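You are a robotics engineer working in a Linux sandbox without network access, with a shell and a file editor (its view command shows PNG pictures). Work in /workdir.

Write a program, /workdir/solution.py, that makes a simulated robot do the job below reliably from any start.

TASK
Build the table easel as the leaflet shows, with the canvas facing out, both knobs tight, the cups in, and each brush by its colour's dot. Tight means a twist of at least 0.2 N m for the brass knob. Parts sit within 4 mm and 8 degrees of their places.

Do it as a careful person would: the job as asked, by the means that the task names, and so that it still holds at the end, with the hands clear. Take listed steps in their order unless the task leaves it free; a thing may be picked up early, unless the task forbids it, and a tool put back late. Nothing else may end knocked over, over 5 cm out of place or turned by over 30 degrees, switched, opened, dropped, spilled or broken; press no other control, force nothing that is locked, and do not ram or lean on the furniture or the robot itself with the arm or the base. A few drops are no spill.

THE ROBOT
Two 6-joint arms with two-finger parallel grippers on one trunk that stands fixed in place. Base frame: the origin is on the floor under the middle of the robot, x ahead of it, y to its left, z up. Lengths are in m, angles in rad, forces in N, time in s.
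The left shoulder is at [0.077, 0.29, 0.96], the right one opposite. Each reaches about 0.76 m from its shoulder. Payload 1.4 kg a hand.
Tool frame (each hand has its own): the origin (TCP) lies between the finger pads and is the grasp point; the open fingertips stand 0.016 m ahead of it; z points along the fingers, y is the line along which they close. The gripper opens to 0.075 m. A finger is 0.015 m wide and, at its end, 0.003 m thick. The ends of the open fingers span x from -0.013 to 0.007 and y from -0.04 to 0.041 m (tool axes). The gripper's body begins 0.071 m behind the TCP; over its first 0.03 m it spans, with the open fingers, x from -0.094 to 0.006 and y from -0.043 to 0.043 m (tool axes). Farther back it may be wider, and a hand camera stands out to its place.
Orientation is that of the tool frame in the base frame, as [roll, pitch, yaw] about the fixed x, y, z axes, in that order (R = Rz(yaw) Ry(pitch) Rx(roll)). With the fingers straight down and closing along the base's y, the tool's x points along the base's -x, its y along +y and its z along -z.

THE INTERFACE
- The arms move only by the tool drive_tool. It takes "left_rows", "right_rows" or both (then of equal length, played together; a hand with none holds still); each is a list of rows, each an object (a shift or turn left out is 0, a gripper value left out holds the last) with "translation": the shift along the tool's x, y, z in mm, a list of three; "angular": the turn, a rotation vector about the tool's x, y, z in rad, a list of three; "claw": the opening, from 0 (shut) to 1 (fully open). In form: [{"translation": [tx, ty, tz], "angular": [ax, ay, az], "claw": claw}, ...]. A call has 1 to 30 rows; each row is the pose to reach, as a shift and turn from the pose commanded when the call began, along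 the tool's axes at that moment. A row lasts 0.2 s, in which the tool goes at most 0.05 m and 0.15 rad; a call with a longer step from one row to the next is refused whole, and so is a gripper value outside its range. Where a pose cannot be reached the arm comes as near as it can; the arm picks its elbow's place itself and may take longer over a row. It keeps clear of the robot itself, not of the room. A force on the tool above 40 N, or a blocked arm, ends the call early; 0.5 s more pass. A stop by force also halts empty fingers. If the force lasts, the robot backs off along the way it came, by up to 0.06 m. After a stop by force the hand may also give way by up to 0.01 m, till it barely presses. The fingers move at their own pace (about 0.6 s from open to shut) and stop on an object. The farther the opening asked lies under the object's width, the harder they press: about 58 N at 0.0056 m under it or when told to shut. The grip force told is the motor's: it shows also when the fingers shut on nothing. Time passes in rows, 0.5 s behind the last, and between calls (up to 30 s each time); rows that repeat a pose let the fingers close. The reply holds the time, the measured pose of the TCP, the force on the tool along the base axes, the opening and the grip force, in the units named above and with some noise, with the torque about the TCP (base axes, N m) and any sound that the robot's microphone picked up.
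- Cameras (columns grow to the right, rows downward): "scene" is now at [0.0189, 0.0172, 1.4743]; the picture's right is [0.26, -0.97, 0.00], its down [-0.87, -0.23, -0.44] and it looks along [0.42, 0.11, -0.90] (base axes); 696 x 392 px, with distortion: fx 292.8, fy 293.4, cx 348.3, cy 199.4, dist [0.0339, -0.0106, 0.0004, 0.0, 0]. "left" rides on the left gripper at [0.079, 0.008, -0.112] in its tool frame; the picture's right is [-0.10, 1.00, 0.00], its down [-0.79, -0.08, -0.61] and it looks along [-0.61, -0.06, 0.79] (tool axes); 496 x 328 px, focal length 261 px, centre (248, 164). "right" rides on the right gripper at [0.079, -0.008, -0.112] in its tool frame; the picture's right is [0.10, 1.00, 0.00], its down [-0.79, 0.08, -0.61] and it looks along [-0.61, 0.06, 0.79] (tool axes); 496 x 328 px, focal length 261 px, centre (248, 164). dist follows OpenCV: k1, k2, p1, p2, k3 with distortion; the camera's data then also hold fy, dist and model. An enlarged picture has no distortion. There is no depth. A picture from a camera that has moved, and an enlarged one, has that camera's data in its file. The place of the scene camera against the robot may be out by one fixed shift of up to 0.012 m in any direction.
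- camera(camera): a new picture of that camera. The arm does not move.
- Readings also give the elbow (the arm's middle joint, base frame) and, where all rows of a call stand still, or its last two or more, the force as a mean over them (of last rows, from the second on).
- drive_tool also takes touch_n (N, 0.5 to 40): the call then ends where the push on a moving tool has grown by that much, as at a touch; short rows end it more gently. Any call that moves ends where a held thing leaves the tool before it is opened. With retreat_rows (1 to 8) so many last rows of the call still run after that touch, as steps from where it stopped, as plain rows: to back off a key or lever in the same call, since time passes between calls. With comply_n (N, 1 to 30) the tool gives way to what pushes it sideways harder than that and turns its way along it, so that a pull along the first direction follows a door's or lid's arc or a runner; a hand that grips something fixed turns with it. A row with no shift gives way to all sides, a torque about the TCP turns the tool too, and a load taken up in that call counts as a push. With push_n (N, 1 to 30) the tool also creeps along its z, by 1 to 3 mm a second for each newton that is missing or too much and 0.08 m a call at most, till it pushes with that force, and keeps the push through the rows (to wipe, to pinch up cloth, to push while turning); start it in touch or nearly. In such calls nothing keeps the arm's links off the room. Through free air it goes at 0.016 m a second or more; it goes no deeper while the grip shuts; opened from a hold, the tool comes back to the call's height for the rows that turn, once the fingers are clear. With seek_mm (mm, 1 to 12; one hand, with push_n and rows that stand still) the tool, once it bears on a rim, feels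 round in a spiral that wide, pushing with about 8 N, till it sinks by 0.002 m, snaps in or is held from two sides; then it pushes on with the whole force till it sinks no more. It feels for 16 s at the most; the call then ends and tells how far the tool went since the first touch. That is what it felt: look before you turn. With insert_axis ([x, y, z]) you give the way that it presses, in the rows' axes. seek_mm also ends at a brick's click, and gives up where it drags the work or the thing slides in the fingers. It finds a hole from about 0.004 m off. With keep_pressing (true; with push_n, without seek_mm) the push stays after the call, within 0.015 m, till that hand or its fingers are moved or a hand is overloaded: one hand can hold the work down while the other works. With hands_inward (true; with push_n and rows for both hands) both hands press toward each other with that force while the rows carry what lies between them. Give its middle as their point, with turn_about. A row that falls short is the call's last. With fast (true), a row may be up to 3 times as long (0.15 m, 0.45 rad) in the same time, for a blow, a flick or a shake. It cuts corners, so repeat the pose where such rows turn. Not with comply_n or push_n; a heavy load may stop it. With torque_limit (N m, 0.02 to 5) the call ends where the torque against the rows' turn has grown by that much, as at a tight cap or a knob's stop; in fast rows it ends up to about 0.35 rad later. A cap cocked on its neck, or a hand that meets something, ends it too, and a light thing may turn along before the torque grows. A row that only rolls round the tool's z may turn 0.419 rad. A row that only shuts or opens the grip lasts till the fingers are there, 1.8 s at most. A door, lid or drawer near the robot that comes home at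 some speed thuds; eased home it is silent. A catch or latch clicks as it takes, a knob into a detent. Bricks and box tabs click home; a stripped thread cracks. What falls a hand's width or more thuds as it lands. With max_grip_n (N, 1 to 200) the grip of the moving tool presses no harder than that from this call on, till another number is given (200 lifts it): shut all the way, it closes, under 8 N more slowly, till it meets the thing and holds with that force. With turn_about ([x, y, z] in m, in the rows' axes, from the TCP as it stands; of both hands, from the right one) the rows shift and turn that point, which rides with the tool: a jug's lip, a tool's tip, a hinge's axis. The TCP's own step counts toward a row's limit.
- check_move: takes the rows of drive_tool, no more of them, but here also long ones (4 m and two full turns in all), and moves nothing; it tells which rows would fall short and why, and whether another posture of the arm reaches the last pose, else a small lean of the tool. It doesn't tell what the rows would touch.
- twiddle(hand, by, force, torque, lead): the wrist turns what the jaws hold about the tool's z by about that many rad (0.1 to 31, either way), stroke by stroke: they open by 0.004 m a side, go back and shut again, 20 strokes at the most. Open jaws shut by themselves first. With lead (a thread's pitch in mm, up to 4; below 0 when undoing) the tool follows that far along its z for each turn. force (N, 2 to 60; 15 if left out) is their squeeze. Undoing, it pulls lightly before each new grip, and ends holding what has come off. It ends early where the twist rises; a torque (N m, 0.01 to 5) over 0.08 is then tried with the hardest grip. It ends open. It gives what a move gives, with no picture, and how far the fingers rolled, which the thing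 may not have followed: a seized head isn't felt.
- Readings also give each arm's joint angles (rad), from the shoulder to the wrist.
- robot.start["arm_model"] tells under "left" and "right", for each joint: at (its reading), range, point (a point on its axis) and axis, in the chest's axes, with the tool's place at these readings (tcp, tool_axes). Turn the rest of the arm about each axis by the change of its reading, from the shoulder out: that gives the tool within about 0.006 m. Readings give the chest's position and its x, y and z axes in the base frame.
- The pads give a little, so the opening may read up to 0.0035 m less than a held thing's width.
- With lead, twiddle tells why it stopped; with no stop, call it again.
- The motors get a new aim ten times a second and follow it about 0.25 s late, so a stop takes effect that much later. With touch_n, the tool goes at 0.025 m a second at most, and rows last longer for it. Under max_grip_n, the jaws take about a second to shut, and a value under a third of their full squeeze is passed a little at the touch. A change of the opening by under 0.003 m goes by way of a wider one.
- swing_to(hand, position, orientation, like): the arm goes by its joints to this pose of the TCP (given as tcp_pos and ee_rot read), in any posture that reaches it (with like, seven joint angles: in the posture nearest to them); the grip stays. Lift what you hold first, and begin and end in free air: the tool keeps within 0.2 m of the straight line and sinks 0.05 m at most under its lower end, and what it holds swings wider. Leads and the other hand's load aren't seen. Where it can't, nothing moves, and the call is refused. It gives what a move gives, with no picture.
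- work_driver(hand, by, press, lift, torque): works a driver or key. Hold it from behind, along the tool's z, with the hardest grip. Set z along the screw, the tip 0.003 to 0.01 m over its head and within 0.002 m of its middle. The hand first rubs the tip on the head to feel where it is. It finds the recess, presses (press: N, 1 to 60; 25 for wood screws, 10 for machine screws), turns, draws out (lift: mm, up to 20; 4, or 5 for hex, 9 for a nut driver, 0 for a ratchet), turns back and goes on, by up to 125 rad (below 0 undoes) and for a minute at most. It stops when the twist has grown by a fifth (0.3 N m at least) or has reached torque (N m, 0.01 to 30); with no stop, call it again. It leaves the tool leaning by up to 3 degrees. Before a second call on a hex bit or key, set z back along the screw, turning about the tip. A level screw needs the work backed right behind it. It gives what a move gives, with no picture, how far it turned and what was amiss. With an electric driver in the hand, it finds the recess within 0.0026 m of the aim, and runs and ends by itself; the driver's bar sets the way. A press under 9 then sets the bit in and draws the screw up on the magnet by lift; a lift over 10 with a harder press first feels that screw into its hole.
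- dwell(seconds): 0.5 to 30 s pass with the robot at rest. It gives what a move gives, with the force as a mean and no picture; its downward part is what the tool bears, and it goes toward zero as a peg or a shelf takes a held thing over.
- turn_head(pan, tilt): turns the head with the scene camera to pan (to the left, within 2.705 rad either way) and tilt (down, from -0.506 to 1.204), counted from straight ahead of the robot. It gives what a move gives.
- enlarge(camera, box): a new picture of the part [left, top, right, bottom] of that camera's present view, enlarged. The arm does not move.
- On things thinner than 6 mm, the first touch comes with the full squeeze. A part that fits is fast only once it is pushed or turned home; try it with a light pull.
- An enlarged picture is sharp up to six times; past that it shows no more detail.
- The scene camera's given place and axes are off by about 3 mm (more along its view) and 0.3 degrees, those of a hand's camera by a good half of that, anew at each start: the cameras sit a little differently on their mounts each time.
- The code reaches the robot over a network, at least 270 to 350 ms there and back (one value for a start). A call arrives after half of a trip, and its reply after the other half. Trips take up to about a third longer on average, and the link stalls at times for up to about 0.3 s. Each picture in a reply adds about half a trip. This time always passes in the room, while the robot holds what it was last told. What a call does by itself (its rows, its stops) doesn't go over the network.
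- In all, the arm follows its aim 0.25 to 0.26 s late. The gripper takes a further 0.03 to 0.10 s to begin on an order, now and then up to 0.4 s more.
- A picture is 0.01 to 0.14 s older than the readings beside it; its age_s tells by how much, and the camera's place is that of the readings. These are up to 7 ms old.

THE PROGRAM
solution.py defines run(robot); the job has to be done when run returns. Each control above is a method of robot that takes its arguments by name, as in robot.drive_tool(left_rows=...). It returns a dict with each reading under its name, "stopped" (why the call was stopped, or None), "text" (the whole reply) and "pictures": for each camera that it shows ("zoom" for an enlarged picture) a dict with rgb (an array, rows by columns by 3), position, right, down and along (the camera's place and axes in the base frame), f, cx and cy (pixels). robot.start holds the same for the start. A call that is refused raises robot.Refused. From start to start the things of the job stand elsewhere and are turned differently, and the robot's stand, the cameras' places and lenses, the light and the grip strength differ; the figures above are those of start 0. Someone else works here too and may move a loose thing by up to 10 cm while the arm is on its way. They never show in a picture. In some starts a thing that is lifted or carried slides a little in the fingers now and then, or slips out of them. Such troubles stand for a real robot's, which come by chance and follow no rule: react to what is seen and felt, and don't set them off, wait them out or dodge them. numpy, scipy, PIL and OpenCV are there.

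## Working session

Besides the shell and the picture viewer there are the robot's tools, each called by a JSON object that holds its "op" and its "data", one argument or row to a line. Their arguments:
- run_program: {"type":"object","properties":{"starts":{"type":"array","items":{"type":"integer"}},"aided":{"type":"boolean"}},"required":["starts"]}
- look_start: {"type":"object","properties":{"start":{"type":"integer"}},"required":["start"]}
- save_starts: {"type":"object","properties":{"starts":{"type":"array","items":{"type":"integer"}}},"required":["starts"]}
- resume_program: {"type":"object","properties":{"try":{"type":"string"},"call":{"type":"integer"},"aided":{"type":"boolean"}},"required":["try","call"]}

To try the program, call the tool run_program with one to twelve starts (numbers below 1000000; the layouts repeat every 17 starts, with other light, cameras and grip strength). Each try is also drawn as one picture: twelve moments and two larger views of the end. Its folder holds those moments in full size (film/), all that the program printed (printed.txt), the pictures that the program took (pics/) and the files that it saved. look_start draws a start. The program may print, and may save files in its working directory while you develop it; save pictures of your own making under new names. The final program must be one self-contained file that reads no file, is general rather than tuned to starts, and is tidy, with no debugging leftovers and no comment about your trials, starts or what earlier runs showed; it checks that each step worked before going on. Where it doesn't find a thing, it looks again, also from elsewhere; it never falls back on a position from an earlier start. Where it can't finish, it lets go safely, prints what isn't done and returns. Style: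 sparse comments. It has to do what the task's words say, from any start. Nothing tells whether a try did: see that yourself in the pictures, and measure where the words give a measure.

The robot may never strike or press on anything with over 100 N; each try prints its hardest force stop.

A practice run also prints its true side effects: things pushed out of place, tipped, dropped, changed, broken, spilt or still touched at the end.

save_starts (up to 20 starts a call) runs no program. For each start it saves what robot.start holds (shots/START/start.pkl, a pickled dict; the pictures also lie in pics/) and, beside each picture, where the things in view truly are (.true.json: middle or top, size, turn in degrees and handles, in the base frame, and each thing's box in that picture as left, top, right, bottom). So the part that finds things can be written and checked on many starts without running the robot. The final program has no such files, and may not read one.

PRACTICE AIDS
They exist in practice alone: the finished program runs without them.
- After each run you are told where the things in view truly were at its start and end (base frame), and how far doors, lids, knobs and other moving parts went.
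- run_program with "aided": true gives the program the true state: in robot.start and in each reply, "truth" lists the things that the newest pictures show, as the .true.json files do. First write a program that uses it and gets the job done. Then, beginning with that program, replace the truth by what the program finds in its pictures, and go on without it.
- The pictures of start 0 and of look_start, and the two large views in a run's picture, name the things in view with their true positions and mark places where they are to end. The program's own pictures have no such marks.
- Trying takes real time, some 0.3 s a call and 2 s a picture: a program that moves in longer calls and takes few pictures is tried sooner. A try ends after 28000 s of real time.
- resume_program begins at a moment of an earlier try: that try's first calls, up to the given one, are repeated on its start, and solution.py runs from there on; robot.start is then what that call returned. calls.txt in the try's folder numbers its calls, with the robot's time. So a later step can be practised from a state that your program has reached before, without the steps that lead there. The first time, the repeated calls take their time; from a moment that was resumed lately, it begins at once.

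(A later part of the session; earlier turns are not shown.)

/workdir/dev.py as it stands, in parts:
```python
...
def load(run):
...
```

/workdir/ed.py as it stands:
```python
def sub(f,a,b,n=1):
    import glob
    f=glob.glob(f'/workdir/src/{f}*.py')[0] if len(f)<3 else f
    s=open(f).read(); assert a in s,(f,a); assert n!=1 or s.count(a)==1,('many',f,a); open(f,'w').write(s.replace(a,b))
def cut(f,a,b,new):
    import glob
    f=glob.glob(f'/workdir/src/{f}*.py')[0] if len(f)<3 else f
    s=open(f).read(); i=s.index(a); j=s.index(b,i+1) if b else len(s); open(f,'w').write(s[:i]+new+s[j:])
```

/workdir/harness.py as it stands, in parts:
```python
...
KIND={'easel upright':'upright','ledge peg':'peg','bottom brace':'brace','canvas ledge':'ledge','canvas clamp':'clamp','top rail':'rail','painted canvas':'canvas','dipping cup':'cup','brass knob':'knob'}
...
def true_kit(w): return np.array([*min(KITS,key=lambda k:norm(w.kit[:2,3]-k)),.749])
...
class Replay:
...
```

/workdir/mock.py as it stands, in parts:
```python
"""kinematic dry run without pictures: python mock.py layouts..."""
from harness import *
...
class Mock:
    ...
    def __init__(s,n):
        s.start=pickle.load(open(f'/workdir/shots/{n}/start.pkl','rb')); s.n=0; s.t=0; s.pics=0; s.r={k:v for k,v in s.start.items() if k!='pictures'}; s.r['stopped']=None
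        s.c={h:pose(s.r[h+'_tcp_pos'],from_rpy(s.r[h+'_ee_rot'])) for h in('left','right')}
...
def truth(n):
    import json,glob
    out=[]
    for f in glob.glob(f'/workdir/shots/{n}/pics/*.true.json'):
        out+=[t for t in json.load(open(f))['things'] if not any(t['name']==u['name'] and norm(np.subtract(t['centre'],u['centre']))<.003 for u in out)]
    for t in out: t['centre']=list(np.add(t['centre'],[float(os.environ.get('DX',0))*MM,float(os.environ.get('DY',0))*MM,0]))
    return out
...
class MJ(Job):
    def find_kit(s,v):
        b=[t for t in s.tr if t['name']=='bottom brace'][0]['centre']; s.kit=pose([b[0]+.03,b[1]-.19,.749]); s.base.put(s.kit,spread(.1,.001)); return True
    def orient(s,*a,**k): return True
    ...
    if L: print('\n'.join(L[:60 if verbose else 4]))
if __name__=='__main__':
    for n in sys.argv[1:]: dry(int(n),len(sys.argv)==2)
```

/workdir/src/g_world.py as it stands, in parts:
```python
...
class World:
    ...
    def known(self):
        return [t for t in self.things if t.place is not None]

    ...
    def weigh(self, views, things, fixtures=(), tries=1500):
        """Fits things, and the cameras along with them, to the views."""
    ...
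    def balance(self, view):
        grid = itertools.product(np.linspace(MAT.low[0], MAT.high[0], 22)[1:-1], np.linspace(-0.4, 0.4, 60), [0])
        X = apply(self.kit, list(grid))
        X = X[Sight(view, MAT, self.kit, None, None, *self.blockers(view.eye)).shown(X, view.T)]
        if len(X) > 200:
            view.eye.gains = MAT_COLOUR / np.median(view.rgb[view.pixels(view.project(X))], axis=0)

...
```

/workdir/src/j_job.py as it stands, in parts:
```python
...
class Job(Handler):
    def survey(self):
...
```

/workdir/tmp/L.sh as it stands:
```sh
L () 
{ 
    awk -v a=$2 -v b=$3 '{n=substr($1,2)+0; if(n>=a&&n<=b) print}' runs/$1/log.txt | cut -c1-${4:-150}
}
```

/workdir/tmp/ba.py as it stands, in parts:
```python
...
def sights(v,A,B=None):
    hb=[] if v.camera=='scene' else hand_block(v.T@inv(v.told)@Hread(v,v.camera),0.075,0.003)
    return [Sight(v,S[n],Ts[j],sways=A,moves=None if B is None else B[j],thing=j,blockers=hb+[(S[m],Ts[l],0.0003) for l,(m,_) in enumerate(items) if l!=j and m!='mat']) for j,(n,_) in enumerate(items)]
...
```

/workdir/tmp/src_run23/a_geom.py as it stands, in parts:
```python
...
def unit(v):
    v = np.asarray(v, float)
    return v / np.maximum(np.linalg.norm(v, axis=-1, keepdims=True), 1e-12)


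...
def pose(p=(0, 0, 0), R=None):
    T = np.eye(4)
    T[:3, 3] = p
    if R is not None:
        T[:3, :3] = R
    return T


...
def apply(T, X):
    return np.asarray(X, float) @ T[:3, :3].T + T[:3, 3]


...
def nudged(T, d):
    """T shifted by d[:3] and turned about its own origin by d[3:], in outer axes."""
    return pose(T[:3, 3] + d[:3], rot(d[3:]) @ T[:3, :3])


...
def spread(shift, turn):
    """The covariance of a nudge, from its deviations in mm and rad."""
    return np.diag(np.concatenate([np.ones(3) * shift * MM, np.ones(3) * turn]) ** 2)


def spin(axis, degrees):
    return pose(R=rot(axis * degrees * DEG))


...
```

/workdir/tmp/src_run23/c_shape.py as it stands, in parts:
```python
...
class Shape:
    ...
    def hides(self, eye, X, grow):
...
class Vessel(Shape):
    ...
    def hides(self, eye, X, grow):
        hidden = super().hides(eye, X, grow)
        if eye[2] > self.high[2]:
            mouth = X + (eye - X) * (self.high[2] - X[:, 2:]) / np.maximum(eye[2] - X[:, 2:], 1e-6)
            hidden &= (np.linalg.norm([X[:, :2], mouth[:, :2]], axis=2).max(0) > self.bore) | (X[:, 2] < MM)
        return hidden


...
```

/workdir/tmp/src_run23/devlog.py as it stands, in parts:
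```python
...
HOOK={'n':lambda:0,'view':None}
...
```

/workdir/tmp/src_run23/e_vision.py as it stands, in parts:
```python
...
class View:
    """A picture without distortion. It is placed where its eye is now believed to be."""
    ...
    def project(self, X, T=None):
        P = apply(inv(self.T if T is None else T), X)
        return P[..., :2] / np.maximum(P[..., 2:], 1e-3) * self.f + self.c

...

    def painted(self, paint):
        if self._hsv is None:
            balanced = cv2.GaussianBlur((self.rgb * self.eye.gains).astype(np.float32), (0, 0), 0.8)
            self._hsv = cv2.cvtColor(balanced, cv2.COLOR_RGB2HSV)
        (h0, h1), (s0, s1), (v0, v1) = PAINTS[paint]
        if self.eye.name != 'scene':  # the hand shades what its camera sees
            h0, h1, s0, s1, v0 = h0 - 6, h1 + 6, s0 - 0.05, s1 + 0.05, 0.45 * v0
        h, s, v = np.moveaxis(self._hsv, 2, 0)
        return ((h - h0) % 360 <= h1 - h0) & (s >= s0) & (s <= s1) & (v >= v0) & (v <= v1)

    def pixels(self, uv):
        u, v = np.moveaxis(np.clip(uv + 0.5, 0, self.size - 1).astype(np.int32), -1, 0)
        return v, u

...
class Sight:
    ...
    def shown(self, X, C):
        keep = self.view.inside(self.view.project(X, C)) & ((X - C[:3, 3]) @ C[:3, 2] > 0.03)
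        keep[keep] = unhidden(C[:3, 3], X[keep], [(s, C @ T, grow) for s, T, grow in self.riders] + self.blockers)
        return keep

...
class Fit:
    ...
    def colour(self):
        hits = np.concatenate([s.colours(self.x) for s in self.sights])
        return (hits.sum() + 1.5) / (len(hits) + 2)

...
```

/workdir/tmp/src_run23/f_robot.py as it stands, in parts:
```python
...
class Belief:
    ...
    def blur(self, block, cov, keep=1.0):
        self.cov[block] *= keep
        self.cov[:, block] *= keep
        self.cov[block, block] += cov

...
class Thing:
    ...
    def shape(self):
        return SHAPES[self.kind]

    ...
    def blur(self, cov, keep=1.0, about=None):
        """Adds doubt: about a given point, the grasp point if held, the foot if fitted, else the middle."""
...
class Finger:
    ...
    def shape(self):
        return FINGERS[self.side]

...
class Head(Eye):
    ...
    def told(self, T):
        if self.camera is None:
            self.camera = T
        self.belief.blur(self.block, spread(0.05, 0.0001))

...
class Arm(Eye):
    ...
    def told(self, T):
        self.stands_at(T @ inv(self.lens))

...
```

{"op": "save_starts", "data": {
  "starts": [220,221,222,223,224,225,226,227,228,229,230,231,232,233,234,235,236,237,238,239]
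}}

```text
shots/220: start.pkl, pics/000_scene.true.json, pics/000_right.true.json, pics/000_left.true.json
shots/221: start.pkl, pics/000_scene.true.json, pics/000_right.true.json, pics/000_left.true.json
shots/222: start.pkl, pics/000_scene.true.json, pics/000_right.true.json, pics/000_left.true.json
shots/223: start.pkl, pics/000_scene.true.json, pics/000_right.true.json, pics/000_left.true.json
shots/224: start.pkl, pics/000_scene.true.json, pics/000_right.true.json, pics/000_left.true.json
shots/225: start.pkl, pics/000_scene.true.json, pics/000_right.true.json, pics/000_left.true.json
shots/226: start.pkl, pics/000_scene.true.json, pics/000_right.true.json, pics/000_left.true.json
shots/227: start.pkl, pics/000_scene.true.json, pics/000_right.true.json, pics/000_left.true.json
shots/228: start.pkl, pics/000_scene.true.json, pics/000_right.true.json, pics/000_left.true.json
shots/229: start.pkl, pics/000_scene.true.json, pics/000_right.true.json, pics/000_left.true.json
shots/230: start.pkl, pics/000_scene.true.json, pics/000_right.true.json, pics/000_left.true.json
shots/231: start.pkl, pics/000_scene.true.json, pics/000_right.true.json, pics/000_left.true.json
shots/232: start.pkl, pics/000_scene.true.json, pics/000_right.true.json, pics/000_left.true.json
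shots/233: start.pkl, pics/000_scene.true.json, pics/000_right.true.json, pics/000_left.true.json
shots/234: start.pkl, pics/000_scene.true.json, pics/000_right.true.json, pics/000_left.true.json
shots/235: start.pkl, pics/000_scene.true.json, pics/000_right.true.json, pics/000_left.true.json
shots/236: start.pkl, pics/000_scene.true.json, pics/000_right.true.json, pics/000_left.true.json
shots/237: start.pkl, pics/000_scene.true.json, pics/000_right.true.json, pics/000_left.true.json
shots/238: start.pkl, pics/000_scene.true.json, pics/000_right.true.json, pics/000_left.true.json
shots/239: start.pkl, pics/000_scene.true.json, pics/000_right.true.json, pics/000_left.true.json
```

{"op": "save_starts", "data": {
  "starts": [240,241,242,243,244,245,246,247,248,249,250,251,252,253,254,255,256,257,258,259]
}}

```text
shots/240: start.pkl, pics/000_scene.true.json, pics/000_right.true.json, pics/000_left.true.json
shots/241: start.pkl, pics/000_scene.true.json, pics/000_right.true.json, pics/000_left.true.json
shots/242: start.pkl, pics/000_scene.true.json, pics/000_right.true.json, pics/000_left.true.json
shots/243: start.pkl, pics/000_scene.true.json, pics/000_right.true.json, pics/000_left.true.json
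shots/244: start.pkl, pics/000_scene.true.json, pics/000_right.true.json, pics/000_left.true.json
shots/245: start.pkl, pics/000_scene.true.json, pics/000_right.true.json, pics/000_left.true.json
shots/246: start.pkl, pics/000_scene.true.json, pics/000_right.true.json, pics/000_left.true.json
shots/247: start.pkl, pics/000_scene.true.json, pics/000_right.true.json, pics/000_left.true.json
shots/248: start.pkl, pics/000_scene.true.json, pics/000_right.true.json, pics/000_left.true.json
shots/249: start.pkl, pics/000_scene.true.json, pics/000_right.true.json, pics/000_left.true.json
shots/250: start.pkl, pics/000_scene.true.json, pics/000_right.true.json, pics/000_left.true.json
shots/251: start.pkl, pics/000_scene.true.json, pics/000_right.true.json, pics/000_left.true.json
shots/252: start.pkl, pics/000_scene.true.json, pics/000_right.true.json, pics/000_left.true.json
shots/253: start.pkl, pics/000_scene.true.json, pics/000_right.true.json, pics/000_left.true.json
shots/254: start.pkl, pics/000_scene.true.json, pics/000_right.true.json, pics/000_left.true.json
shots/255: start.pkl, pics/000_scene.true.json, pics/000_right.true.json, pics/000_left.true.json
shots/256: start.pkl, pics/000_scene.true.json, pics/000_right.true.json, pics/000_left.true.json
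shots/257: start.pkl, pics/000_scene.true.json, pics/000_right.true.json, pics/000_left.true.json
shots/258: start.pkl, pics/000_scene.true.json, pics/000_right.true.json, pics/000_left.true.json
shots/259: start.pkl, pics/000_scene.true.json, pics/000_right.true.json, pics/000_left.true.json
```

{"op": "save_starts", "data": {
  "starts": [260,261,262,263,264,265,266,267,268,269,270,271,272,273,274,275,276,277,278,42]
}}

```text
shots/260: start.pkl, pics/000_scene.true.json, pics/000_right.true.json, pics/000_left.true.json
shots/261: start.pkl, pics/000_scene.true.json, pics/000_right.true.json, pics/000_left.true.json
shots/262: start.pkl, pics/000_scene.true.json, pics/000_right.true.json, pics/000_left.true.json
shots/263: start.pkl, pics/000_scene.true.json, pics/000_right.true.json, pics/000_left.true.json
shots/264: start.pkl, pics/000_scene.true.json, pics/000_right.true.json, pics/000_left.true.json
shots/265: start.pkl, pics/000_scene.true.json, pics/000_right.true.json, pics/000_left.true.json
shots/266: start.pkl, pics/000_scene.true.json, pics/000_right.true.json, pics/000_left.true.json
shots/267: start.pkl, pics/000_scene.true.json, pics/000_right.true.json, pics/000_left.true.json
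shots/268: start.pkl, pics/000_scene.true.json, pics/000_right.true.json, pics/000_left.true.json
shots/269: start.pkl, pics/000_scene.true.json, pics/000_right.true.json, pics/000_left.true.json
shots/270: start.pkl, pics/000_scene.true.json, pics/000_right.true.json, pics/000_left.true.json
shots/271: start.pkl, pics/000_scene.true.json, pics/000_right.true.json, pics/000_left.true.json
shots/272: start.pkl, pics/000_scene.true.json, pics/000_right.true.json, pics/000_left.true.json
shots/273: start.pkl, pics/000_scene.true.json, pics/000_right.true.json, pics/000_left.true.json
shots/274: start.pkl, pics/000_scene.true.json, pics/000_right.true.json, pics/000_left.true.json
shots/275: start.pkl, pics/000_scene.true.json, pics/000_right.true.json, pics/000_left.true.json
shots/276: start.pkl, pics/000_scene.true.json, pics/000_right.true.json, pics/000_left.true.json
shots/277: start.pkl, pics/000_scene.true.json, pics/000_right.true.json, pics/000_left.true.json
shots/278: start.pkl, pics/000_scene.true.json, pics/000_right.true.json, pics/000_left.true.json
shots/42: start.pkl, pics/000_scene.true.json, pics/000_right.true.json, pics/000_left.true.json
```

```bash
cd /workdir; . tmp/L.sh; L 024_start29 305 353 170 | grep -v "orient\|reach" | head -70; L 024_start29 46 125 170 | grep  "rub\|in?\|hover\|RESULT\|PLAN\|true" | head -70
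```

```text
#305   rub -3.00 5.00 left -0.98 [-0.0 0.0 -0.8 0.4 -9.2 5.8] F [-6.5 -1.0 -0.5] lag [-29.1 -13.5 -24.3 -32.1 -62.5 -4.2]
#306   relax -0.92 [-0.0 0.0 -0.5 1.0 -6.9 4.6] F [0.0 0.3 1.7] lag [-6.3 0.6 -1.4 -13.0 -10.1 2.4]
#308 doubt upright 134 0.21
#308   follow upright r34:0.97/-0.2 s131:0.87/0.7 col 0.95 x2 1.72 [0.1 -0.4 0.0 -17.7 6.1 -8.7]
#308      true [-2.0 71.0 59.0] err [0.3 -0.7 -0.7] tilt 89.9/90
#308   in? True 0.24 [0.0 -0.1 0.0 21.9 -28.9 -5.9]
#312 doubt upright 133 0.31
#312   follow peg r26:0.58/-0.1 s35:0.85/-0.1 col 0.95 x2 1.05 [-0.3 -0.7 -1.3 -0.1 -6.7 -2.6]
#312   follow upright r78:0.71/1.0 s140:0.82/0.4 col 0.96 x2 3.77 [-0.1 0.3 0.1 20.5 -21.6 -10.8]
#312      true [-3.0 70.0 58.0] err [1.0 -0.4 -0.9] tilt 89.4/92
#312 RESULT peg [0.6 0.1 -1.2 1.5 -15.0 1.4]
#312 STEP 5 right peg real 860 cpu 78
#313   follow base s126:0.96/-0.3 col 0.94 x2 0.67 [0.3 -0.0 -0.0 0.0 0.0 -0.4]
#313   detour 2 [0, np.int64(371)] [2.7 2.3] 587
#313   detour 3 [0, np.int64(381)] [2.7 2.4] 631
#313   detour 4 [0, np.int64(354)] [3.8 2.3] 680
#313   detour 5 [0, np.int64(382)] [2.7 2.3] 721
#313   detour 6 [0, np.int64(294)] [2.7 2.2] 762
#313   detour 7 [0, np.int64(440)] [2.7 2.5] 805
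#313   detour 10 [0, np.int64(274)] [2.8 2.6] 967
#313   detour 11 [0, np.int64(360)] [2.8 2.6] 1004
#313   detour 13 [0, np.int64(253)] [2.8 2.5] 1086
#313   detour 15 [0, np.int64(387)] [2.8 2.6] 1184
#313   detour 16 [0, np.int64(255)] [2.8 2.6] 1223
#313 PLAN right 2.72 [-11.4 0.0 -11.0] z [-0.0 0.9 -10.0] jaws 30.00 seat 0.02 STAGE
#313   route 114
#316   follow peg r43:0.90/-0.3 col 0.98 x2 0.02 [0.2 -0.1 -0.0 -0.0 0.0 -0.5]
#316      true [-126.0 -220.0 7.0] err [0.6 -0.0 -0.4] tilt 90.3/90
#318 gripped 13.00 14.00 56.00 [1.2 0.0 0.4]
#319   lift [0.1 -0.1 -1.3 -2.7 4.3 4.8]
#320   follow peg r34:0.97/-0.5 col 0.89 x2 0.44 [0.7 0.2 0.4 -0.0 4.1 2.8]
#320      true [-125.0 -220.0 41.0] err [0.7 -0.3 -1.0] tilt 90.6/90
#320   route 5
#324   follow peg r36:0.97/-0.3 s0:0.00/0.0 col 0.80 x2 0.08 [-0.0 0.2 -0.2 -1.2 -0.0 -2.4]
#324      true [-159.0 22.0 39.0] err [-0.7 0.5 -0.9] tilt 90.3/90
#325   rub -1.00 0.70 left -0.75 [-1.3 -1.1 0.0 1.3 -2.9 4.3] F [0.2 -0.1 2.7] lag [-0.6 14.3 -7.1 2.7 0.5 -2.9]
#326   relax -0.93 [-1.4 -1.2 0.0 1.4 -4.4 4.8] F [0.8 1.4 1.1] lag [-0.9 2.4 -1.1 1.8 1.4 0.0]
#330   follow peg r43:0.85/0.2 s0:0.00/0.0 col 0.98 x2 0.27 [-0.3 -0.3 -0.6 -3.6 -0.0 3.7]
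#330      true [-162.0 22.0 7.0] err [0.2 1.5 -1.5] tilt 90.1/90
#330 RESULT peg [-1.7 -1.5 -1.5 -2.2 -4.4 8.5]
#331   follow base s41:0.93/-0.3 col 0.75 x2 0.16 [0.1 0.0 -0.0 0.0 0.0 0.0]
#331   detour 0 [0, np.int64(429)] [3.0 2.3] 321
#331   detour 2 [0, np.int64(371)] [3.0 2.3] 589
#331   detour 3 [0, np.int64(381)] [3.0 2.4] 635
#331   detour 4 [0, np.int64(354)] [3.4 2.3] 691
#331   detour 5 [0, np.int64(294)] [3.0 2.2] 734
#331   detour 6 [0, np.int64(382)] [3.0 2.3] 777
#331   detour 7 [0, np.int64(440)] [3.2 2.5] 823
#331   detour 10 [0, np.int64(274)] [3.2 2.6] 1003
#331   detour 11 [0, np.int64(360)] [3.2 2.6] 1044
#331   detour 12 [0, np.int64(437)] [3.0 3.5] 1082
#331   detour 13 [0, np.int64(253)] [3.1 2.5] 1128
#331   detour 16 [0, np.int64(387)] [3.2 2.6] 1302
#331 PLAN right 3.03 [-12.0 0.0 -14.4] z [-0.0 3.4 -9.4] jaws 30.00 seat 0.02 STAGE
#334   follow peg r39:0.92/-0.1 col 0.93 x2 0.26 [-0.0 0.6 0.1 -4.9 -0.0 -2.3]
#334      true [-162.0 22.0 7.0] err [0.2 2.1 -1.5] tilt 90.4/90
#336   follow peg r40:0.92/-0.1 col 0.98 x2 0.06 [0.1 0.2 -0.1 -3.1 -0.0 0.7]
#336      true [-162.0 22.0 7.0] err [0.2 2.3 -1.6] tilt 90.6/90
#338 gripped 12.80 14.00 56.30 [-0.5 -1.2 0.9]
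#339   lift [-0.1 -1.5 -0.2 -0.3 3.2 -2.0]
#340   follow peg r30:0.94/-0.2 col 0.90 x2 0.14 [-0.2 0.4 0.2 5.3 0.1 -0.5]
#340      true [-162.0 21.0 41.0] err [-0.7 1.5 -0.6] tilt 90.2/90
#344   follow peg r29:0.94/-0.2 s0:0.00/0.0 col 0.97 x2 0.04 [-0.1 0.2 -0.2 1.2 0.0 -0.5]
#344      true [-160.0 24.0 40.0] err [-0.2 1.6 -1.0] tilt 89.8/90
#345   rub -1.00 0.70 left -1.13 [0.4 -2.4 0.0 -6.0 -1.7 -4.1] F [-1.8 -2.9 1.3] lag [3.5 9.2 1.3 -3.9 -0.2 -0.0]
#346   relax -1.26 [0.5 -2.8 0.0 -6.5 -1.3 -3.4] F [-0.6 0.4 2.1] lag [1.6 1.3 0.7 1.1 -1.1 -1.5]
#350   follow peg r38:0.95/-0.0 s0:0.00/0.0 col 0.93 x2 0.25 [-0.3 -0.2 -0.7 -3.6 0.0 2.7]
#350      true [-160.0 20.0 7.0] err [0.2 2.1 -2.0] tilt 90.6/90
#350 RESULT peg [0.2 -2.9 -2.0 -10.1 -1.3 -0.8]
#351   follow base s82:0.95/-0.2 col 0.90 x2 0.00 [-0.0 0.0 -0.0 0.0 0.0 0.0]
#48      true [0.0 -190.0 114.0] err [0.4 -0.2 0.1] tilt 0.1/0 dyaw -0.2
#50      true [0.0 -190.0 114.0] err [0.2 -0.4 0.1] tilt 0.1/0 dyaw -0.2
#54      true [0.0 -190.0 148.0] err [0.8 0.2 -0.6] tilt 1.5/1 dyaw 0.3
#58      true [-2.0 69.0 149.0] err [1.3 -0.2 6.8] tilt 0.8/1 dyaw 0.1
#61      true [-2.0 69.0 150.0] err [0.1 -0.6 -0.3] tilt 1.0/1 dyaw 0.2
#62      true [-2.0 69.0 150.0] err [-0.2 -0.1 -0.5] tilt 0.9/1 dyaw 0.4
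#65      true [-2.0 69.0 150.0] err [-0.0 -0.2 -0.6] tilt 0.8/1 dyaw 0.4
#66      true [-2.0 69.0 150.0] err [-0.1 -0.2 -0.7] tilt 0.9/1 dyaw 0.1
#71      true [0.0 70.0 147.0] err [-0.2 0.8 -0.1] tilt 0.1/0 dyaw 0.2
#71   hover 27.91 [-0.4 0.8 0.0 -1.0 1.8 3.8]
#72   rub 17.80 1.00 left 23.27 [3.3 -1.3 0.0 1.5 -11.1 -3.4] F [-1.4 -2.2 1.6] lag [-1.5 18.0 3.0 8.3 13.0 -3.8]
#73   rub 19.27 2.00 left 23.00 [1.9 -1.2 0.0 -3.8 -9.5 2.4] F [-3.0 -4.4 2.6] lag [-4.3 21.2 5.8 23.4 22.5 -10.3]
#74   rub 18.47 4.00 left 23.08 [1.0 -0.3 0.0 -0.2 -4.0 6.7] F [-2.6 -4.7 5.3] lag [-2.9 36.2 16.2 41.2 29.1 -10.5]
#78      true [1.0 68.0 142.0] err [-0.3 1.4 0.9] tilt 0.4/1 dyaw 0.4
#78   in? False 23.91 [1.5 -0.6 0.0 -0.8 -7.0 6.7]
#84      true [0.0 68.0 145.0] err [0.3 1.7 0.7] tilt 0.2/1 dyaw -0.0
#84   hover 26.72 [0.5 -0.7 0.0 -3.5 -1.6 0.2]
#85   rub 17.80 1.00 left 16.45 [1.0 1.9 0.0 9.0 1.2 0.9] F [-1.1 -0.7 0.9] lag [1.9 7.8 -9.0 24.9 -1.1 3.0]
#86   rub 12.45 2.00 left 10.36 [-0.6 2.9 0.0 12.7 3.5 1.8] F [2.0 1.9 -1.9] lag [-0.2 14.4 -7.7 37.2 6.4 5.5]
#87   rub 6.36 3.00 left 1.23 [-0.9 3.7 0.0 15.5 6.9 -1.3] F [-1.4 -3.6 -0.7] lag [-1.1 12.3 -0.0 47.0 18.4 8.3]
#88   rub -3.00 3.00 left 0.71 [-0.4 2.8 0.0 8.0 4.4 2.7] F [-2.1 -5.7 3.2] lag [-2.2 26.6 10.4 27.9 21.5 -6.0]
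#89   rub -3.00 6.00 left 0.88 [-0.0 4.2 0.0 7.3 0.0 8.9] F [-0.8 -1.1 5.3] lag [-3.9 44.8 20.6 70.5 43.2 -7.4]
#90   rub -3.00 9.00 left 0.53 [-0.2 5.4 0.0 6.7 -4.8 13.7] F [-1.8 -1.4 9.5] lag [-5.9 63.3 30.2 109.1 68.1 -7.2]
#94      true [0.0 71.0 119.0] err [-0.4 1.9 1.4] tilt 0.5/0 dyaw 0.5
#94   in? True 1.39 [0.3 3.6 0.0 6.7 -4.9 8.6]
#98      true [0.0 70.0 119.0] err [-2.6 2.2 0.8] tilt 1.5/0 dyaw 0.5
#98 RESULT upright [0.1 3.5 0.8 10.9 -23.0 8.7]
#99 PLAN left 1.26 [-1.7 0.0 131.0] z [8.7 0.0 -5.0] jaws 36.00 seat 0.00 0
#106      true [0.0 70.0 119.0] err [-1.2 2.2 -1.2] tilt 0.8/0 dyaw 0.4
#108      true [0.0 70.0 119.0] err [-0.6 2.0 -1.2] tilt 0.8/0 dyaw 0.4
#111   rub -3.00 3.00 left -0.87 [3.4 0.9 0.0 0.5 -19.0 6.1] F [2.5 -3.1 2.1] lag [2.4 12.3 10.1 46.6 -22.4 2.7]
#112   rub -3.00 6.00 left 0.06 [5.1 0.1 0.0 -2.4 -24.6 7.0] F [-1.9 1.5 6.1] lag [2.3 28.5 22.2 92.7 -39.6 1.7]
#113   rub -3.00 9.00 left 1.66 [7.0 -0.8 0.0 -1.5 -33.9 7.8] F [1.4 0.5 5.9] lag [5.9 44.9 36.0 139.1 -61.9 4.5]
#116      true [1.0 70.0 119.0] err [-1.3 2.1 -1.7] tilt 1.0/1 dyaw -0.5
#116   in? True -1.74 [1.6 3.0 0.0 6.8 -16.7 8.4]
#120      true [0.0 70.0 119.0] err [1.4 1.3 -0.9] tilt 0.5/0 dyaw 0.4
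#120 RESULT upright [1.7 2.2 -1.0 7.8 -1.8 6.2]
#121 PLAN right 1.19 [-1.7 0.0 131.0] z [8.7 0.0 -5.0] jaws 36.00 seat 0.00 0
```

```bash
cd /workdir; . tmp/L.sh; L 024_start28 586 830 170 | grep -v "  orient\|reach\|detour\|route\|follow base" | cut -c1-140 | head -130; L 024_start28 1070 1080 170 | grep -i "knob" | cut -c1-140
```

```text
#586 SETBACK right knob the held thing left the tool
#618 follow FAILED knob l84:0.42/0.6 col 0.94 x2 1.41 [0.0 0.0 0.0 0.0 0.0 0.0]
#619 follow UNSURE knob l85:0.52/-0.3 col 0.93 x2 0.17 [0.0 0.0 0.0 0.0 0.0 0.0]
#636   follow knob l68:0.67/1.4 col 0.93 x2 0.20 [-0.4 1.1 0.5 0.6 -1.1 -0.6]
#641 follow UNSURE knob l28:0.64/-0.0 s6:0.65/-0.2 col 0.90 x2 13.70 [0.0 0.0 0.0 0.0 0.0 0.0]
#644 SETBACK right knob no grasp serves
#645 suspect knob 37 0.12 0.07
#646 follow UNSURE knob s30:0.61/-0.5 col 0.50 x2 12.88 [0.0 0.0 0.0 0.0 0.0 0.0]
#646 SETBACK right knob no grasp serves
#647 suspect knob 36 0.13 0.07
#648 follow UNSURE knob s26:0.68/-0.0 col 0.50 x2 12.85 [0.0 0.0 0.0 0.0 0.0 0.0]
#648 SETBACK right knob no grasp serves
#649 suspect knob 38 0.12 0.07
#650 SETBACK right knob no grasp serves
#651 suspect knob 37 0.13 0.07
#652 follow FAILED knob s31:0.60/0.3 col 0.17 x2 10.33 [0.0 0.0 0.0 0.0 0.0 0.0]
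#697 follow UNSURE knob l68:0.51/-0.0 col 0.93 x2 0.00 [0.0 0.0 0.0 0.0 0.0 0.0]
#699   follow knob l80:0.53/0.8 col 0.94 x2 0.41 [-0.2 1.4 1.2 0.3 -3.6 2.1]
#704 follow FAILED knob l111:0.30/0.6 s69:0.17/-0.5 col 0.12 x2 19.38 [0.0 0.0 0.0 0.0 0.0 0.0]
#729   follow knob r104:0.87/-0.2 col 0.97 x2 0.11 [-0.3 -0.5 0.8 -3.6 -0.1 0.1]
#734   follow knob r103:0.87/0.2 s29:0.69/-0.4 col 0.98 x2 0.14 [1.1 1.3 -1.9 12.8 -15.4 -0.1]
#737 PLAN right 5.79 [-0.8 0.0 18.9] z [0.8 0.4 -10.0] jaws 41.80 seat 0.00 STAGE
#740   follow knob r54:0.77/0.4 col 0.97 x2 0.10 [-0.3 -0.0 0.1 0.3 -1.7 0.0]
#743 gripped 24.60 25.80 56.80 [0.3 -0.2 0.7]
#744   lift [1.4 -1.4 3.3 0.3 -1.5 -3.6]
#745   follow knob r46:0.86/0.2 col 0.98 x2 0.07 [-0.2 0.1 0.1 -0.2 9.2 -0.0]
#750   follow knob r45:0.96/0.1 s31:0.88/0.3 col 0.92 x2 0.35 [0.4 0.1 -0.6 -4.3 2.0 0.0]
#751   rub -1.00 0.70 left -0.17 [-0.2 -0.3 0.0 0.4 -2.8 0.6] F [1.0 -1.0 2.2] lag [-0.4 11.5 -2.4 0.0 -0.4 -1.3]
#752   relax -0.16 [-0.6 -0.8 0.0 -1.1 -0.7 -1.5] F [-0.6 0.4 -0.2] lag [0.6 -0.1 0.5 -2.6 0.2 1.4]
#756   follow knob r62:0.80/0.3 s59:0.82/0.0 col 0.98 x2 2.17 [0.2 1.4 -0.1 18.3 9.9 0.0]
#756 RESULT knob [-0.5 0.6 -0.3 17.2 9.2 -1.5]
#757 PLAN left 1.68 [-9.1 0.0 17.2] z [6.7 -3.9 -6.4] jaws 41.80 seat 0.00 0
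#763   follow knob l48:0.86/0.2 col 0.94 x2 0.73 [0.1 -0.5 0.2 -10.2 -7.2 -0.0]
#766 gripped 24.40 25.80 56.70 [0.0 -0.2 0.3]
#767   lift [0.3 0.4 -0.9 5.7 2.9 1.4]
#768   follow knob l42:0.80/-0.4 col 0.93 x2 1.06 [1.0 -0.3 0.8 -8.9 -18.0 -0.3]
#772   follow knob l42:0.84/-0.2 s0:0.00/0.0 col 0.93 x2 0.28 [0.5 -0.0 -0.2 1.8 4.3 0.0]
#772   doubt 1.62
#775   follow knob l41:0.84/-0.1 s0:0.00/0.0 col 0.93 x2 0.06 [0.3 -0.1 -0.0 -0.3 0.5 0.0]
#775   hover 11.87 [-0.3 0.9 -0.0 4.4 4.6 -4.9]
#776   rub 2.40 1.00 left 0.75 [1.3 0.7 0.0 2.5 0.4 0.4] F [-1.4 0.9 -1.5] lag [-0.5 3.5 2.1 11.4 -0.8 1.9]
#777   rub -3.00 2.00 left 0.35 [3.1 -0.5 0.0 -1.4 -13.3 5.7] F [-2.6 1.5 0.4] lag [2.3 14.2 12.9 34.5 -9.3 -1.0]
#778   rub -3.00 1.00 left 0.07 [4.5 -0.6 0.1 -6.9 -16.4 7.1] F [-6.4 3.0 -1.6] lag [-0.4 8.7 7.4 15.3 -2.4 -3.3]
#779   relax 0.55 [4.2 -0.7 0.1 -5.7 -18.4 9.1] F [0.1 0.4 0.8] lag [2.0 3.8 0.3 6.1 -4.5 -1.2]
#781   follow knob l39:0.86/0.1 s0:0.00/0.0 col 0.93 x2 0.55 [-0.0 0.0 -0.0 3.8 12.1 0.1]
#781   in? True -0.58 [3.5 -0.9 0.0 -2.8 -7.2 7.9]
#785   follow knob l48:0.82/0.8 s0:0.00/0.0 col 0.93 x2 0.77 [-0.7 -0.7 -0.2 6.1 -1.5 0.1]
#785 RESULT knob [3.0 -1.6 -0.8 3.2 -8.2 7.5]
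#786 PLAN left 0.96 [-9.1 0.0 17.2] z [6.7 -3.8 -6.3] jaws 41.80 seat 0.00 0
#789   follow knob l49:0.86/0.7 col 0.93 x2 0.04 [-0.2 0.2 0.0 1.2 0.7 0.0]
#791 gripped 24.40 25.80 57.70 [-1.9 1.6 -0.1]
#792   rub -3.00 1.00 left -0.45 [2.4 -2.2 0.0 -1.6 -13.4 10.3] F [-2.7 1.5 0.4] lag [2.3 14.1 -2.9 19.8 -6.7 -4.1]
#793   relax -0.70 [2.2 -2.0 0.0 -0.8 -11.8 10.1] F [-1.4 1.0 0.1] lag [0.5 1.9 2.2 3.6 0.3 -0.3]
#795   follow knob l29:0.80/-0.7 s0:0.00/0.0 col 0.93 x2 0.54 [0.9 -0.5 1.0 -8.9 -18.1 -0.2]
#795   in? True -0.32 [2.8 -1.6 0.0 -11.9 -28.4 10.5]
#799   follow knob l48:0.81/0.6 s0:0.00/0.0 col 0.93 x2 0.38 [-0.3 -0.2 -0.4 -1.3 12.4 -0.2]
#799 RESULT knob [2.8 -1.9 -0.7 -12.6 -14.4 9.6]
#799 GAVE UP right knob
#799 STEP 13 right knob tight real 2285 cpu 155
#800 SWEEP left [7.1 0.0 -7.1] -84 49
#803   follow knob l47:0.96/0.3 col 0.93 x2 0.46 [0.6 -0.4 0.3 -1.0 0.5 -0.0]
#803      true [-3.0 70.0 227.0] err [2.2 -0.6 -0.5] tilt 0.8/1
#807  stroke 0 True now -28 twist 0.40 snug True T [-0.3 -1.1 4.5] w 24.60 57.30 height -0.68
#809   follow knob l46:0.97/0.2 col 0.94 x2 0.16 [-0.1 -0.1 0.1 2.5 4.2 0.0]
#809      true [-2.0 70.0 227.0] err [1.2 -0.7 -0.5] tilt 0.6/1
#812  stroke 1 True now -28 twist 0.42 snug True T [-0.2 -0.5 4.7] w 24.60 57.70 height -0.59
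#814   follow knob l45:0.99/0.1 col 0.94 x2 0.30 [0.1 0.2 -0.0 0.7 6.2 0.0]
#814      true [-1.0 70.0 227.0] err [0.3 -0.5 -0.5] tilt 0.5/0
#816 STEP 14 left cup real 2336 cpu 157
#817 PLAN left 1.23 [-5.0 0.0 40.7] z [5.0 -0.0 -8.7] jaws 46.00 seat 0.00 0
#820   follow cup l83:0.88/0.0 col 0.98 x2 0.04 [0.1 -0.2 -0.0 -0.7 0.4 -0.0]
#820      true [-115.0 -166.0 20.0] err [0.4 -0.0 -0.1] tilt 0.5/0
#822 gripped 28.60 30.00 56.90 [-2.5 2.7 0.7]
#823   lift [0.6 1.0 0.9 2.4 -1.4 4.7]
#824   follow cup l80:0.82/0.2 col 0.93 x2 0.08 [-0.1 0.2 0.3 1.5 -1.4 -0.0]
#824      true [-115.0 -166.0 56.0] err [1.0 0.1 -0.3] tilt 0.8/0
#828   follow cup l81:0.88/0.3 s27:0.99/0.3 col 0.92 x2 0.29 [-0.7 -0.2 0.2 -2.7 3.9 0.0]
#828      true [-94.0 29.0 64.0] err [-0.2 -0.3 -0.2] tilt 0.2/1
#828   doubt 0.35
#1074   follow knob s55:0.86/0.2 col 0.89 x2 0.02 [-0.0 0.1 0.1 0.6 0.1 0.0]
#1075   follow knob s24:0.96/0.9 col 0.75 x2 2.80 [2.1 0.3 2.5 2.4 3.9 0.0]
#1075 AMISS knob
```

```bash
cd /workdir; cat > tmp/col.py <<'E'
from harness import *
import io,glob,mock
devlog.HOOK.update(n=lambda:0,file=io.StringIO())
class R0:
    def __init__(s,n): s.start=pickle.load(open(f'/workdir/shots/{n}/start.pkl','rb'))
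def world(n):
    r=R0(n); j=Job(r); j.belief.blur(j.head.block,spread(4,.007),0.); v=j.head.whole=View(r.start['pictures']['scene'],j.head); j.head.told(v.told)
    if not j.find_kit(v): return None,None
    j.orient(v); tr=mock.truth(n)
    for thing in j.things[1:]:
        for t in tr:
            if KIND.get(t['name'],t['name'].split()[0])==thing.kind:
                tr.remove(t); R=(spin(EZ,t['yaw']+90)@spin(EY,t['tilt']))[:3,:3]; X=thing.shape.points@R.T
                thing.put(j.kit@pose(np.array(t['centre'])-true_kit(j)-(X.min(0)+X.max(0))/2,R),spread(1,.015)); break
    j.balance(v); v._hsv=None
    return j,v
if __name__=='__main__':
    out={}
    for n in sorted(map(int,os.listdir('shots')))[int(sys.argv[1])::2]:
        j,v=world(n)
        if j is None: print(n,'NO KIT'); continue
        rec=[]
        for t in j.known():
            fit=j.weigh([v],[t],tries=300); s=fit.sights[0]
            C,T=nudged(v.T,s.sways@fit.x),nudged(s.T,s.moves@fit.x); eye=apply(inv(T),C[:3,3]); X,nm=t.shape.spots[:,:3],t.shape.spots[:,3:]
            keep=((unit(eye-X)*nm).sum(1)>.4)&~t.shape.hides(eye,X,-.3*MM)&s.shown(apply(T,X),C)
            px=v.pixels(v.project(apply(T,X[keep]),C)); raw=cv2.GaussianBlur(v.rgb.astype(np.float32),(0,0),.8)[px]
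            rec.append((t.kind,fit.count,fit.match,fit.colour(),t.shape.paints[keep],raw))
        out[n]=(j.head.gains,rec)
    pickle.dump(out,open(f'tmp/col{sys.argv[1]}.pkl','wb'))
E
./py tmp/col.py 0 & ./py tmp/col.py 1; wait; cat > tmp/col2.py <<'E'
from harness import *
import collections
D={**pickle.load(open('tmp/col0.pkl','rb')),**pickle.load(open('tmp/col1.pkl','rb'))}
G=np.array([g for g,_ in D.values()]); print(len(G),'gains',G.min(0),G.max(0),[n for n in sorted(D,key=lambda n:D[n][0][1])][:5],[n for n in sorted(D,key=lambda n:D[n][0][1])][-5:])
K=collections.defaultdict(list); P=collections.defaultdict(list)
for n,(g,rec) in D.items():
    for kind,c,m,col,paints,raw in rec:
        if c>12: K[kind].append((m,col,n,c,len(paints)))
        for p in set(paints):
            if (paints==p).sum()>=4 and m>.6:
                h=cv2.cvtColor((raw[paints==p]*g)[None].astype(np.float32),cv2.COLOR_RGB2HSV)[0]; mid=np.mean(PAINTS[p][0]); h[:,0]=(h[:,0]-mid+180)%360+mid-180
                P[kind,str(p)].append(np.append(np.median(h,0),np.median(raw[paints==p].max(1))))
for k,v in K.items(): print(k,len(v),'match',[f'{m:.2f}@{n}/{c}' for m,_,n,c,_ in sorted(v)[:3]],'col',[f'{c:.2f}@{n}/{l}' for _,c,n,_,l in sorted(v,key=lambda a:a[1])[:6]])
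for k,v in P.items(): v=np.array(v); print(k,len(v),'h',np.percentile(v[:,0],[0,5,50,95,100]).round(),'s',np.percentile(v[:,1],[0,5,50,95,100]).round(2),'v',np.percentile(v[:,2],[0,5,50,95,100]).round(),'raw',v[:,3].max().round(),PAINTS[k[1]])
E
./py tmp/col2.py
```

```text
2 NO KIT
8 NO KIT
14 NO KIT
200 NO KIT
206 NO KIT
212 NO KIT
214 NO KIT
228 NO KIT
234 NO KIT
240 NO KIT
248 NO KIT
258 NO KIT
266 NO KIT
268 NO KIT
272 NO KIT
274 NO KIT
276 NO KIT
3 NO KIT
9 NO KIT
13 NO KIT
15 NO KIT
42 NO KIT
209 NO KIT
217 NO KIT
223 NO KIT
231 NO KIT
235 NO KIT
241 NO KIT
243 NO KIT
251 NO KIT
255 NO KIT
257 NO KIT
275 NO KIT
64 gains [0.8077 0.8553 0.8846] [1.5441 1.6049 1.7424] [254, 237, 211, 218, 0] [216, 239, 5, 267, 271]
base 64 match ['0.73@222/101', '0.74@227/181', '0.75@239/100'] col ['0.75@264/12', '0.77@222/9', '0.77@1/9', '0.79@208/10', '0.82@219/12', '0.83@220/13']
canvas 61 match ['0.59@12/13', '0.65@5/22', '0.65@277/28'] col ['0.75@12/0', '0.79@246/5', '0.82@250/12', '0.83@232/1', '0.83@242/1', '0.84@225/14']
ledge 63 match ['0.39@229/20', '0.45@208/29', '0.48@219/29'] col ['0.83@261/24', '0.84@278/26', '0.88@264/10', '0.88@229/2', '0.90@267/3', '0.93@6/18']
clamp 19 match ['0.57@202/14', '0.58@6/17', '0.62@260/39'] col ['0.88@6/2', '0.92@244/4', '0.93@202/5', '0.93@204/5', '0.93@215/5', '0.93@247/5']
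red 47 match ['0.73@244/19', '0.73@246/16', '0.75@252/15'] col ['0.54@252/12', '0.54@211/12', '0.59@6/9', '0.59@222/9', '0.59@273/9', '0.61@230/12']
yellow 62 match ['0.67@16/15', '0.69@210/15', '0.71@261/17'] col ['0.59@16/9', '0.68@202/12', '0.68@208/12', '0.68@236/12', '0.68@270/12', '0.68@207/12']
green 40 match ['0.66@252/15', '0.68@265/16', '0.68@271/15'] col ['0.46@252/12', '0.54@264/12', '0.58@254/11', '0.58@256/11', '0.58@237/11', '0.59@222/9']
blue 56 match ['0.72@244/18', '0.74@203/19', '0.76@247/18'] col ['0.39@211/12', '0.39@253/12', '0.44@244/6', '0.46@208/12', '0.46@224/12', '0.46@252/12']
upright 127 match ['0.51@277/45', '0.53@273/35', '0.53@220/41'] col ['0.83@202/7', '0.83@224/7', '0.85@10/8', '0.85@12/8', '0.85@16/8', '0.85@226/8']
cup 128 match ['0.52@218/21', '0.57@269/21', '0.59@278/24'] col ['0.81@6/16', '0.83@222/25', '0.83@201/25', '0.83@211/25', '0.83@269/25', '0.85@221/28']
knob 63 match ['0.61@16/13', '0.72@237/13', '0.73@273/13'] col ['0.48@211/20', '0.50@218/19', '0.60@252/19', '0.60@259/19', '0.61@256/20', '0.64@269/19']
peg 40 match ['0.76@249/13', '0.78@260/13', '0.79@244/13'] col ['0.29@0/24', '0.29@220/24', '0.29@236/24', '0.29@244/24', '0.29@203/24', '0.29@233/24']
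brace 53 match ['0.79@202/66', '0.81@247/39', '0.82@264/68'] col ['0.75@224/4', '0.83@230/1', '0.88@238/2', '0.88@242/2', '0.88@260/2', '0.90@215/3']
('base', 'wood') 64 h [35. 35. 37. 38. 39.] s [0.36 0.36 0.39 0.41 0.42] v [109. 129. 201. 225. 229.] raw 241.0 ((24, 44), (0.26, 0.63), (55, 999))
('canvas', 'white') 43 h [ 49.  51.  70. 172. 200.] s [0.04 0.04 0.06 0.1  0.1 ] v [211. 216. 237. 261. 286.] raw 253.0 ((0, 360), (0, 0.14), (105, 999))
('canvas', 'pink') 55 h [340. 342. 347. 353. 354.] s [0.35 0.36 0.39 0.43 0.44] v [131. 148. 182. 224. 233.] raw 235.0 ((312, 359), (0.22, 1), (50, 999))
('ledge', 'teal') 51 h [180. 182. 186. 188. 189.] s [0.45 0.48 0.51 0.54 0.54] v [ 87. 103. 151. 179. 182.] raw 166.0 ((166, 196), (0.35, 1), (30, 999))
('clamp', 'pink') 19 h [328. 329. 333. 334. 334.] s [0.35 0.36 0.39 0.41 0.41] v [133. 146. 178. 199. 205.] raw 204.0 ((312, 359), (0.22, 1), (50, 999))
('red', 'red') 60 h [ 8.  9. 12. 18. 26.] s [0.57 0.67 0.75 0.8  0.82] v [ 98. 113. 137. 170. 178.] raw 176.0 ((-14, 17), (0.5, 1), (50, 999))
('yellow', 'yellow') 63 h [48. 49. 51. 53. 53.] s [0.62 0.64 0.68 0.73 0.75] v [133. 142. 160. 194. 230.] raw 206.0 ((46, 66), (0.55, 1), (85, 999))
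('green', 'green') 50 h [58. 68. 85. 90. 95.] s [0.5  0.52 0.55 0.6  0.62] v [ 80.  87. 102. 128. 134.] raw 125.0 ((75, 128), (0.4, 1), (40, 999))
('blue', 'blue') 62 h [212. 212. 216. 219. 221.] s [0.24 0.28 0.39 0.52 0.56] v [ 96. 101. 117. 150. 156.] raw 138.0 ((198, 240), (0.35, 1), (45, 999))
('upright', 'wood') 117 h [32. 33. 35. 38. 39.] s [0.36 0.39 0.52 0.56 0.57] v [105. 122. 147. 209. 262.] raw 213.0 ((24, 44), (0.26, 0.63), (55, 999))
('cup', 'white') 122 h [ 98. 140. 156. 175. 184.] s [0.03 0.06 0.08 0.1  0.11] v [140. 147. 166. 190. 246.] raw 242.0 ((0, 360), (0, 0.14), (105, 999))
('knob', 'brass') 67 h [40. 41. 44. 47. 49.] s [0.48 0.56 0.64 0.74 0.77] v [ 97. 101. 114. 133. 144.] raw 158.0 ((35, 68), (0.55, 1), (35, 200))
('peg', 'walnut') 128 h [ 44.  54.  72.  91. 108.] s [0.13 0.14 0.16 0.19 0.23] v [68. 74. 84. 92. 96.] raw 113.0 ((0, 48), (0.17, 0.62), (15, 128))
('brace', 'wood') 47 h [35. 35. 37. 38. 39.] s [0.36 0.37 0.39 0.41 0.42] v [115. 160. 181. 206. 225.] raw 220.0 ((24, 44), (0.26, 0.63), (55, 999))
('rail', 'walnut') 2 h [26. 26. 27. 28. 28.] s [0.4 0.4 0.4 0.4 0.4] v [86. 87. 92. 97. 97.] raw 105.0 ((0, 48), (0.17, 0.62), (15, 128))
```

```bash
cd /workdir; cat > tmp/e4.py <<'E'
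from ed import *
cut('e','    def painted(','    def pixels','''    def painted(self, paint):
        if self._hsv is None:
            smooth = cv2.GaussianBlur(self.rgb.astype(np.float32), (0, 0), 0.8)
            balanced = cv2.cvtColor(smooth * self.eye.gains.astype(np.float32), cv2.COLOR_RGB2HSV)
            self._hsv = *cv2.split(balanced), np.clip((np.maximum.reduce(cv2.split(smooth)) - 238) / 5, 0, 3)
        (h0, h1), (s0, s1), (v0, v1) = PAINTS[paint]
        h, s, v, glare = self._hsv
        shaded = self.eye.name != 'scene'  # a hand shades what its camera sees
        slack = glare + shaded
        return (((h - h0 + 6 * slack) % 360 <= h1 - h0 + 12 * slack) & (s >= s0 - 0.05 * slack) & (s <= s1 + 0.05 * slack)
                & (v >= v0 * (0.45 if shaded else 1)) & (v <= v1))

''')
E
./py tmp/e4.py; cat > tmp/stress.py <<'E'
"""replays surveys with altered pictures"""
from harness import *
import io,glob,re
def alter(rgb,gain,blur,noise,cast):
    x=rgb.astype(np.float32)*gain*np.array(cast,np.float32)
    if blur: x=cv2.GaussianBlur(x,(0,0),blur)
    return np.clip(x+np.random.default_rng(0).normal(size=x.shape)*noise,0,255).astype(np.uint8)
V=eval(sys.argv[1])
for run in sys.argv[2:]:
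    R=Replay(run); R.C=R.C[:70]; P=[(p,p['rgb']) for c in R.C if isinstance(c[2],dict) for p in (c[2].get('pictures') or {}).values()]
    for v in V:
        for p,rgb in P: p['rgb']=alter(rgb,*v)
        R.n=0; f=io.StringIO(); devlog.HOOK.update(n=lambda:R.n,file=f); j=Job(R); e=''
        try: j.survey()
        except (AssertionError,Setback,IndexError) as x: e=f'DIV {x}'
        L=f.getvalue().splitlines()
        print(run,v[0],j.head.gains.round(2),L[0].split()[2] if L else '',e,[' '.join(l.split()[:7]) for l in L if 'FAILED' in l or 'UNSURE' in l][:2],flush=True)
E
./py tmp/stress.py "[(1,0,0,(1,1,1))]" 21_18 21_19 21_22 21_23 22_39 22_30 22_24 22_20 > tmp/o1.txt & ./py tmp/stress.py "[(1,0,0,(1,1,1))]" 23_21 23_25 23_27 23_33 24_28 24_29 24_42 24_44; wait; cat tmp/o1.txt
```

```text
23_21 1 [0.7  0.75 0.77] 0.73  []
23_25 1 [0.94 0.98 1.  ] 0.74  []
23_27 1 [0.96 1.04 1.1 ] 0.74  ['#39 follow UNSURE cup r45:0.53/-0.0 col 0.72', '#42 follow FAILED cup r44:0.47/-0.5 col 0.88']
23_33 1 [0.8  0.87 0.89] 0.71  []
24_28 1 [0.72 0.79 0.77] 0.76  []
24_29 1 [0.88 0.83 0.78] 0.78  []
24_42 1 [0.78 0.8  0.8 ] 0.74  []
24_44 1 [0.77 0.84 0.92] 0.73  ['#38 follow UNSURE cup r45:0.55/-0.3 col 0.72', '#41 follow FAILED cup r44:0.44/-0.5 col 0.85']
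21_18 1 [0.8  0.86 0.85] 0.73  []
21_19 1 [0.86 0.95 0.97] 0.74  []
21_22 1 [0.86 0.92 0.95] 0.74  []
21_23 1 [0.92 0.96 0.91] 0.73  ['#38 follow UNSURE cup r46:0.55/0.4 col 0.97', '#41 follow FAILED cup r47:0.42/-0.6 col 0.98']
22_39 1 [0.85 0.93 0.97] 0.74  []
22_30 1 [0.76 0.8  0.77] 0.81  []
22_24 1 [0.91 0.95 0.97] 0.79  []
22_20 1 [0.78 0.87 0.9 ] 0.78  []
```

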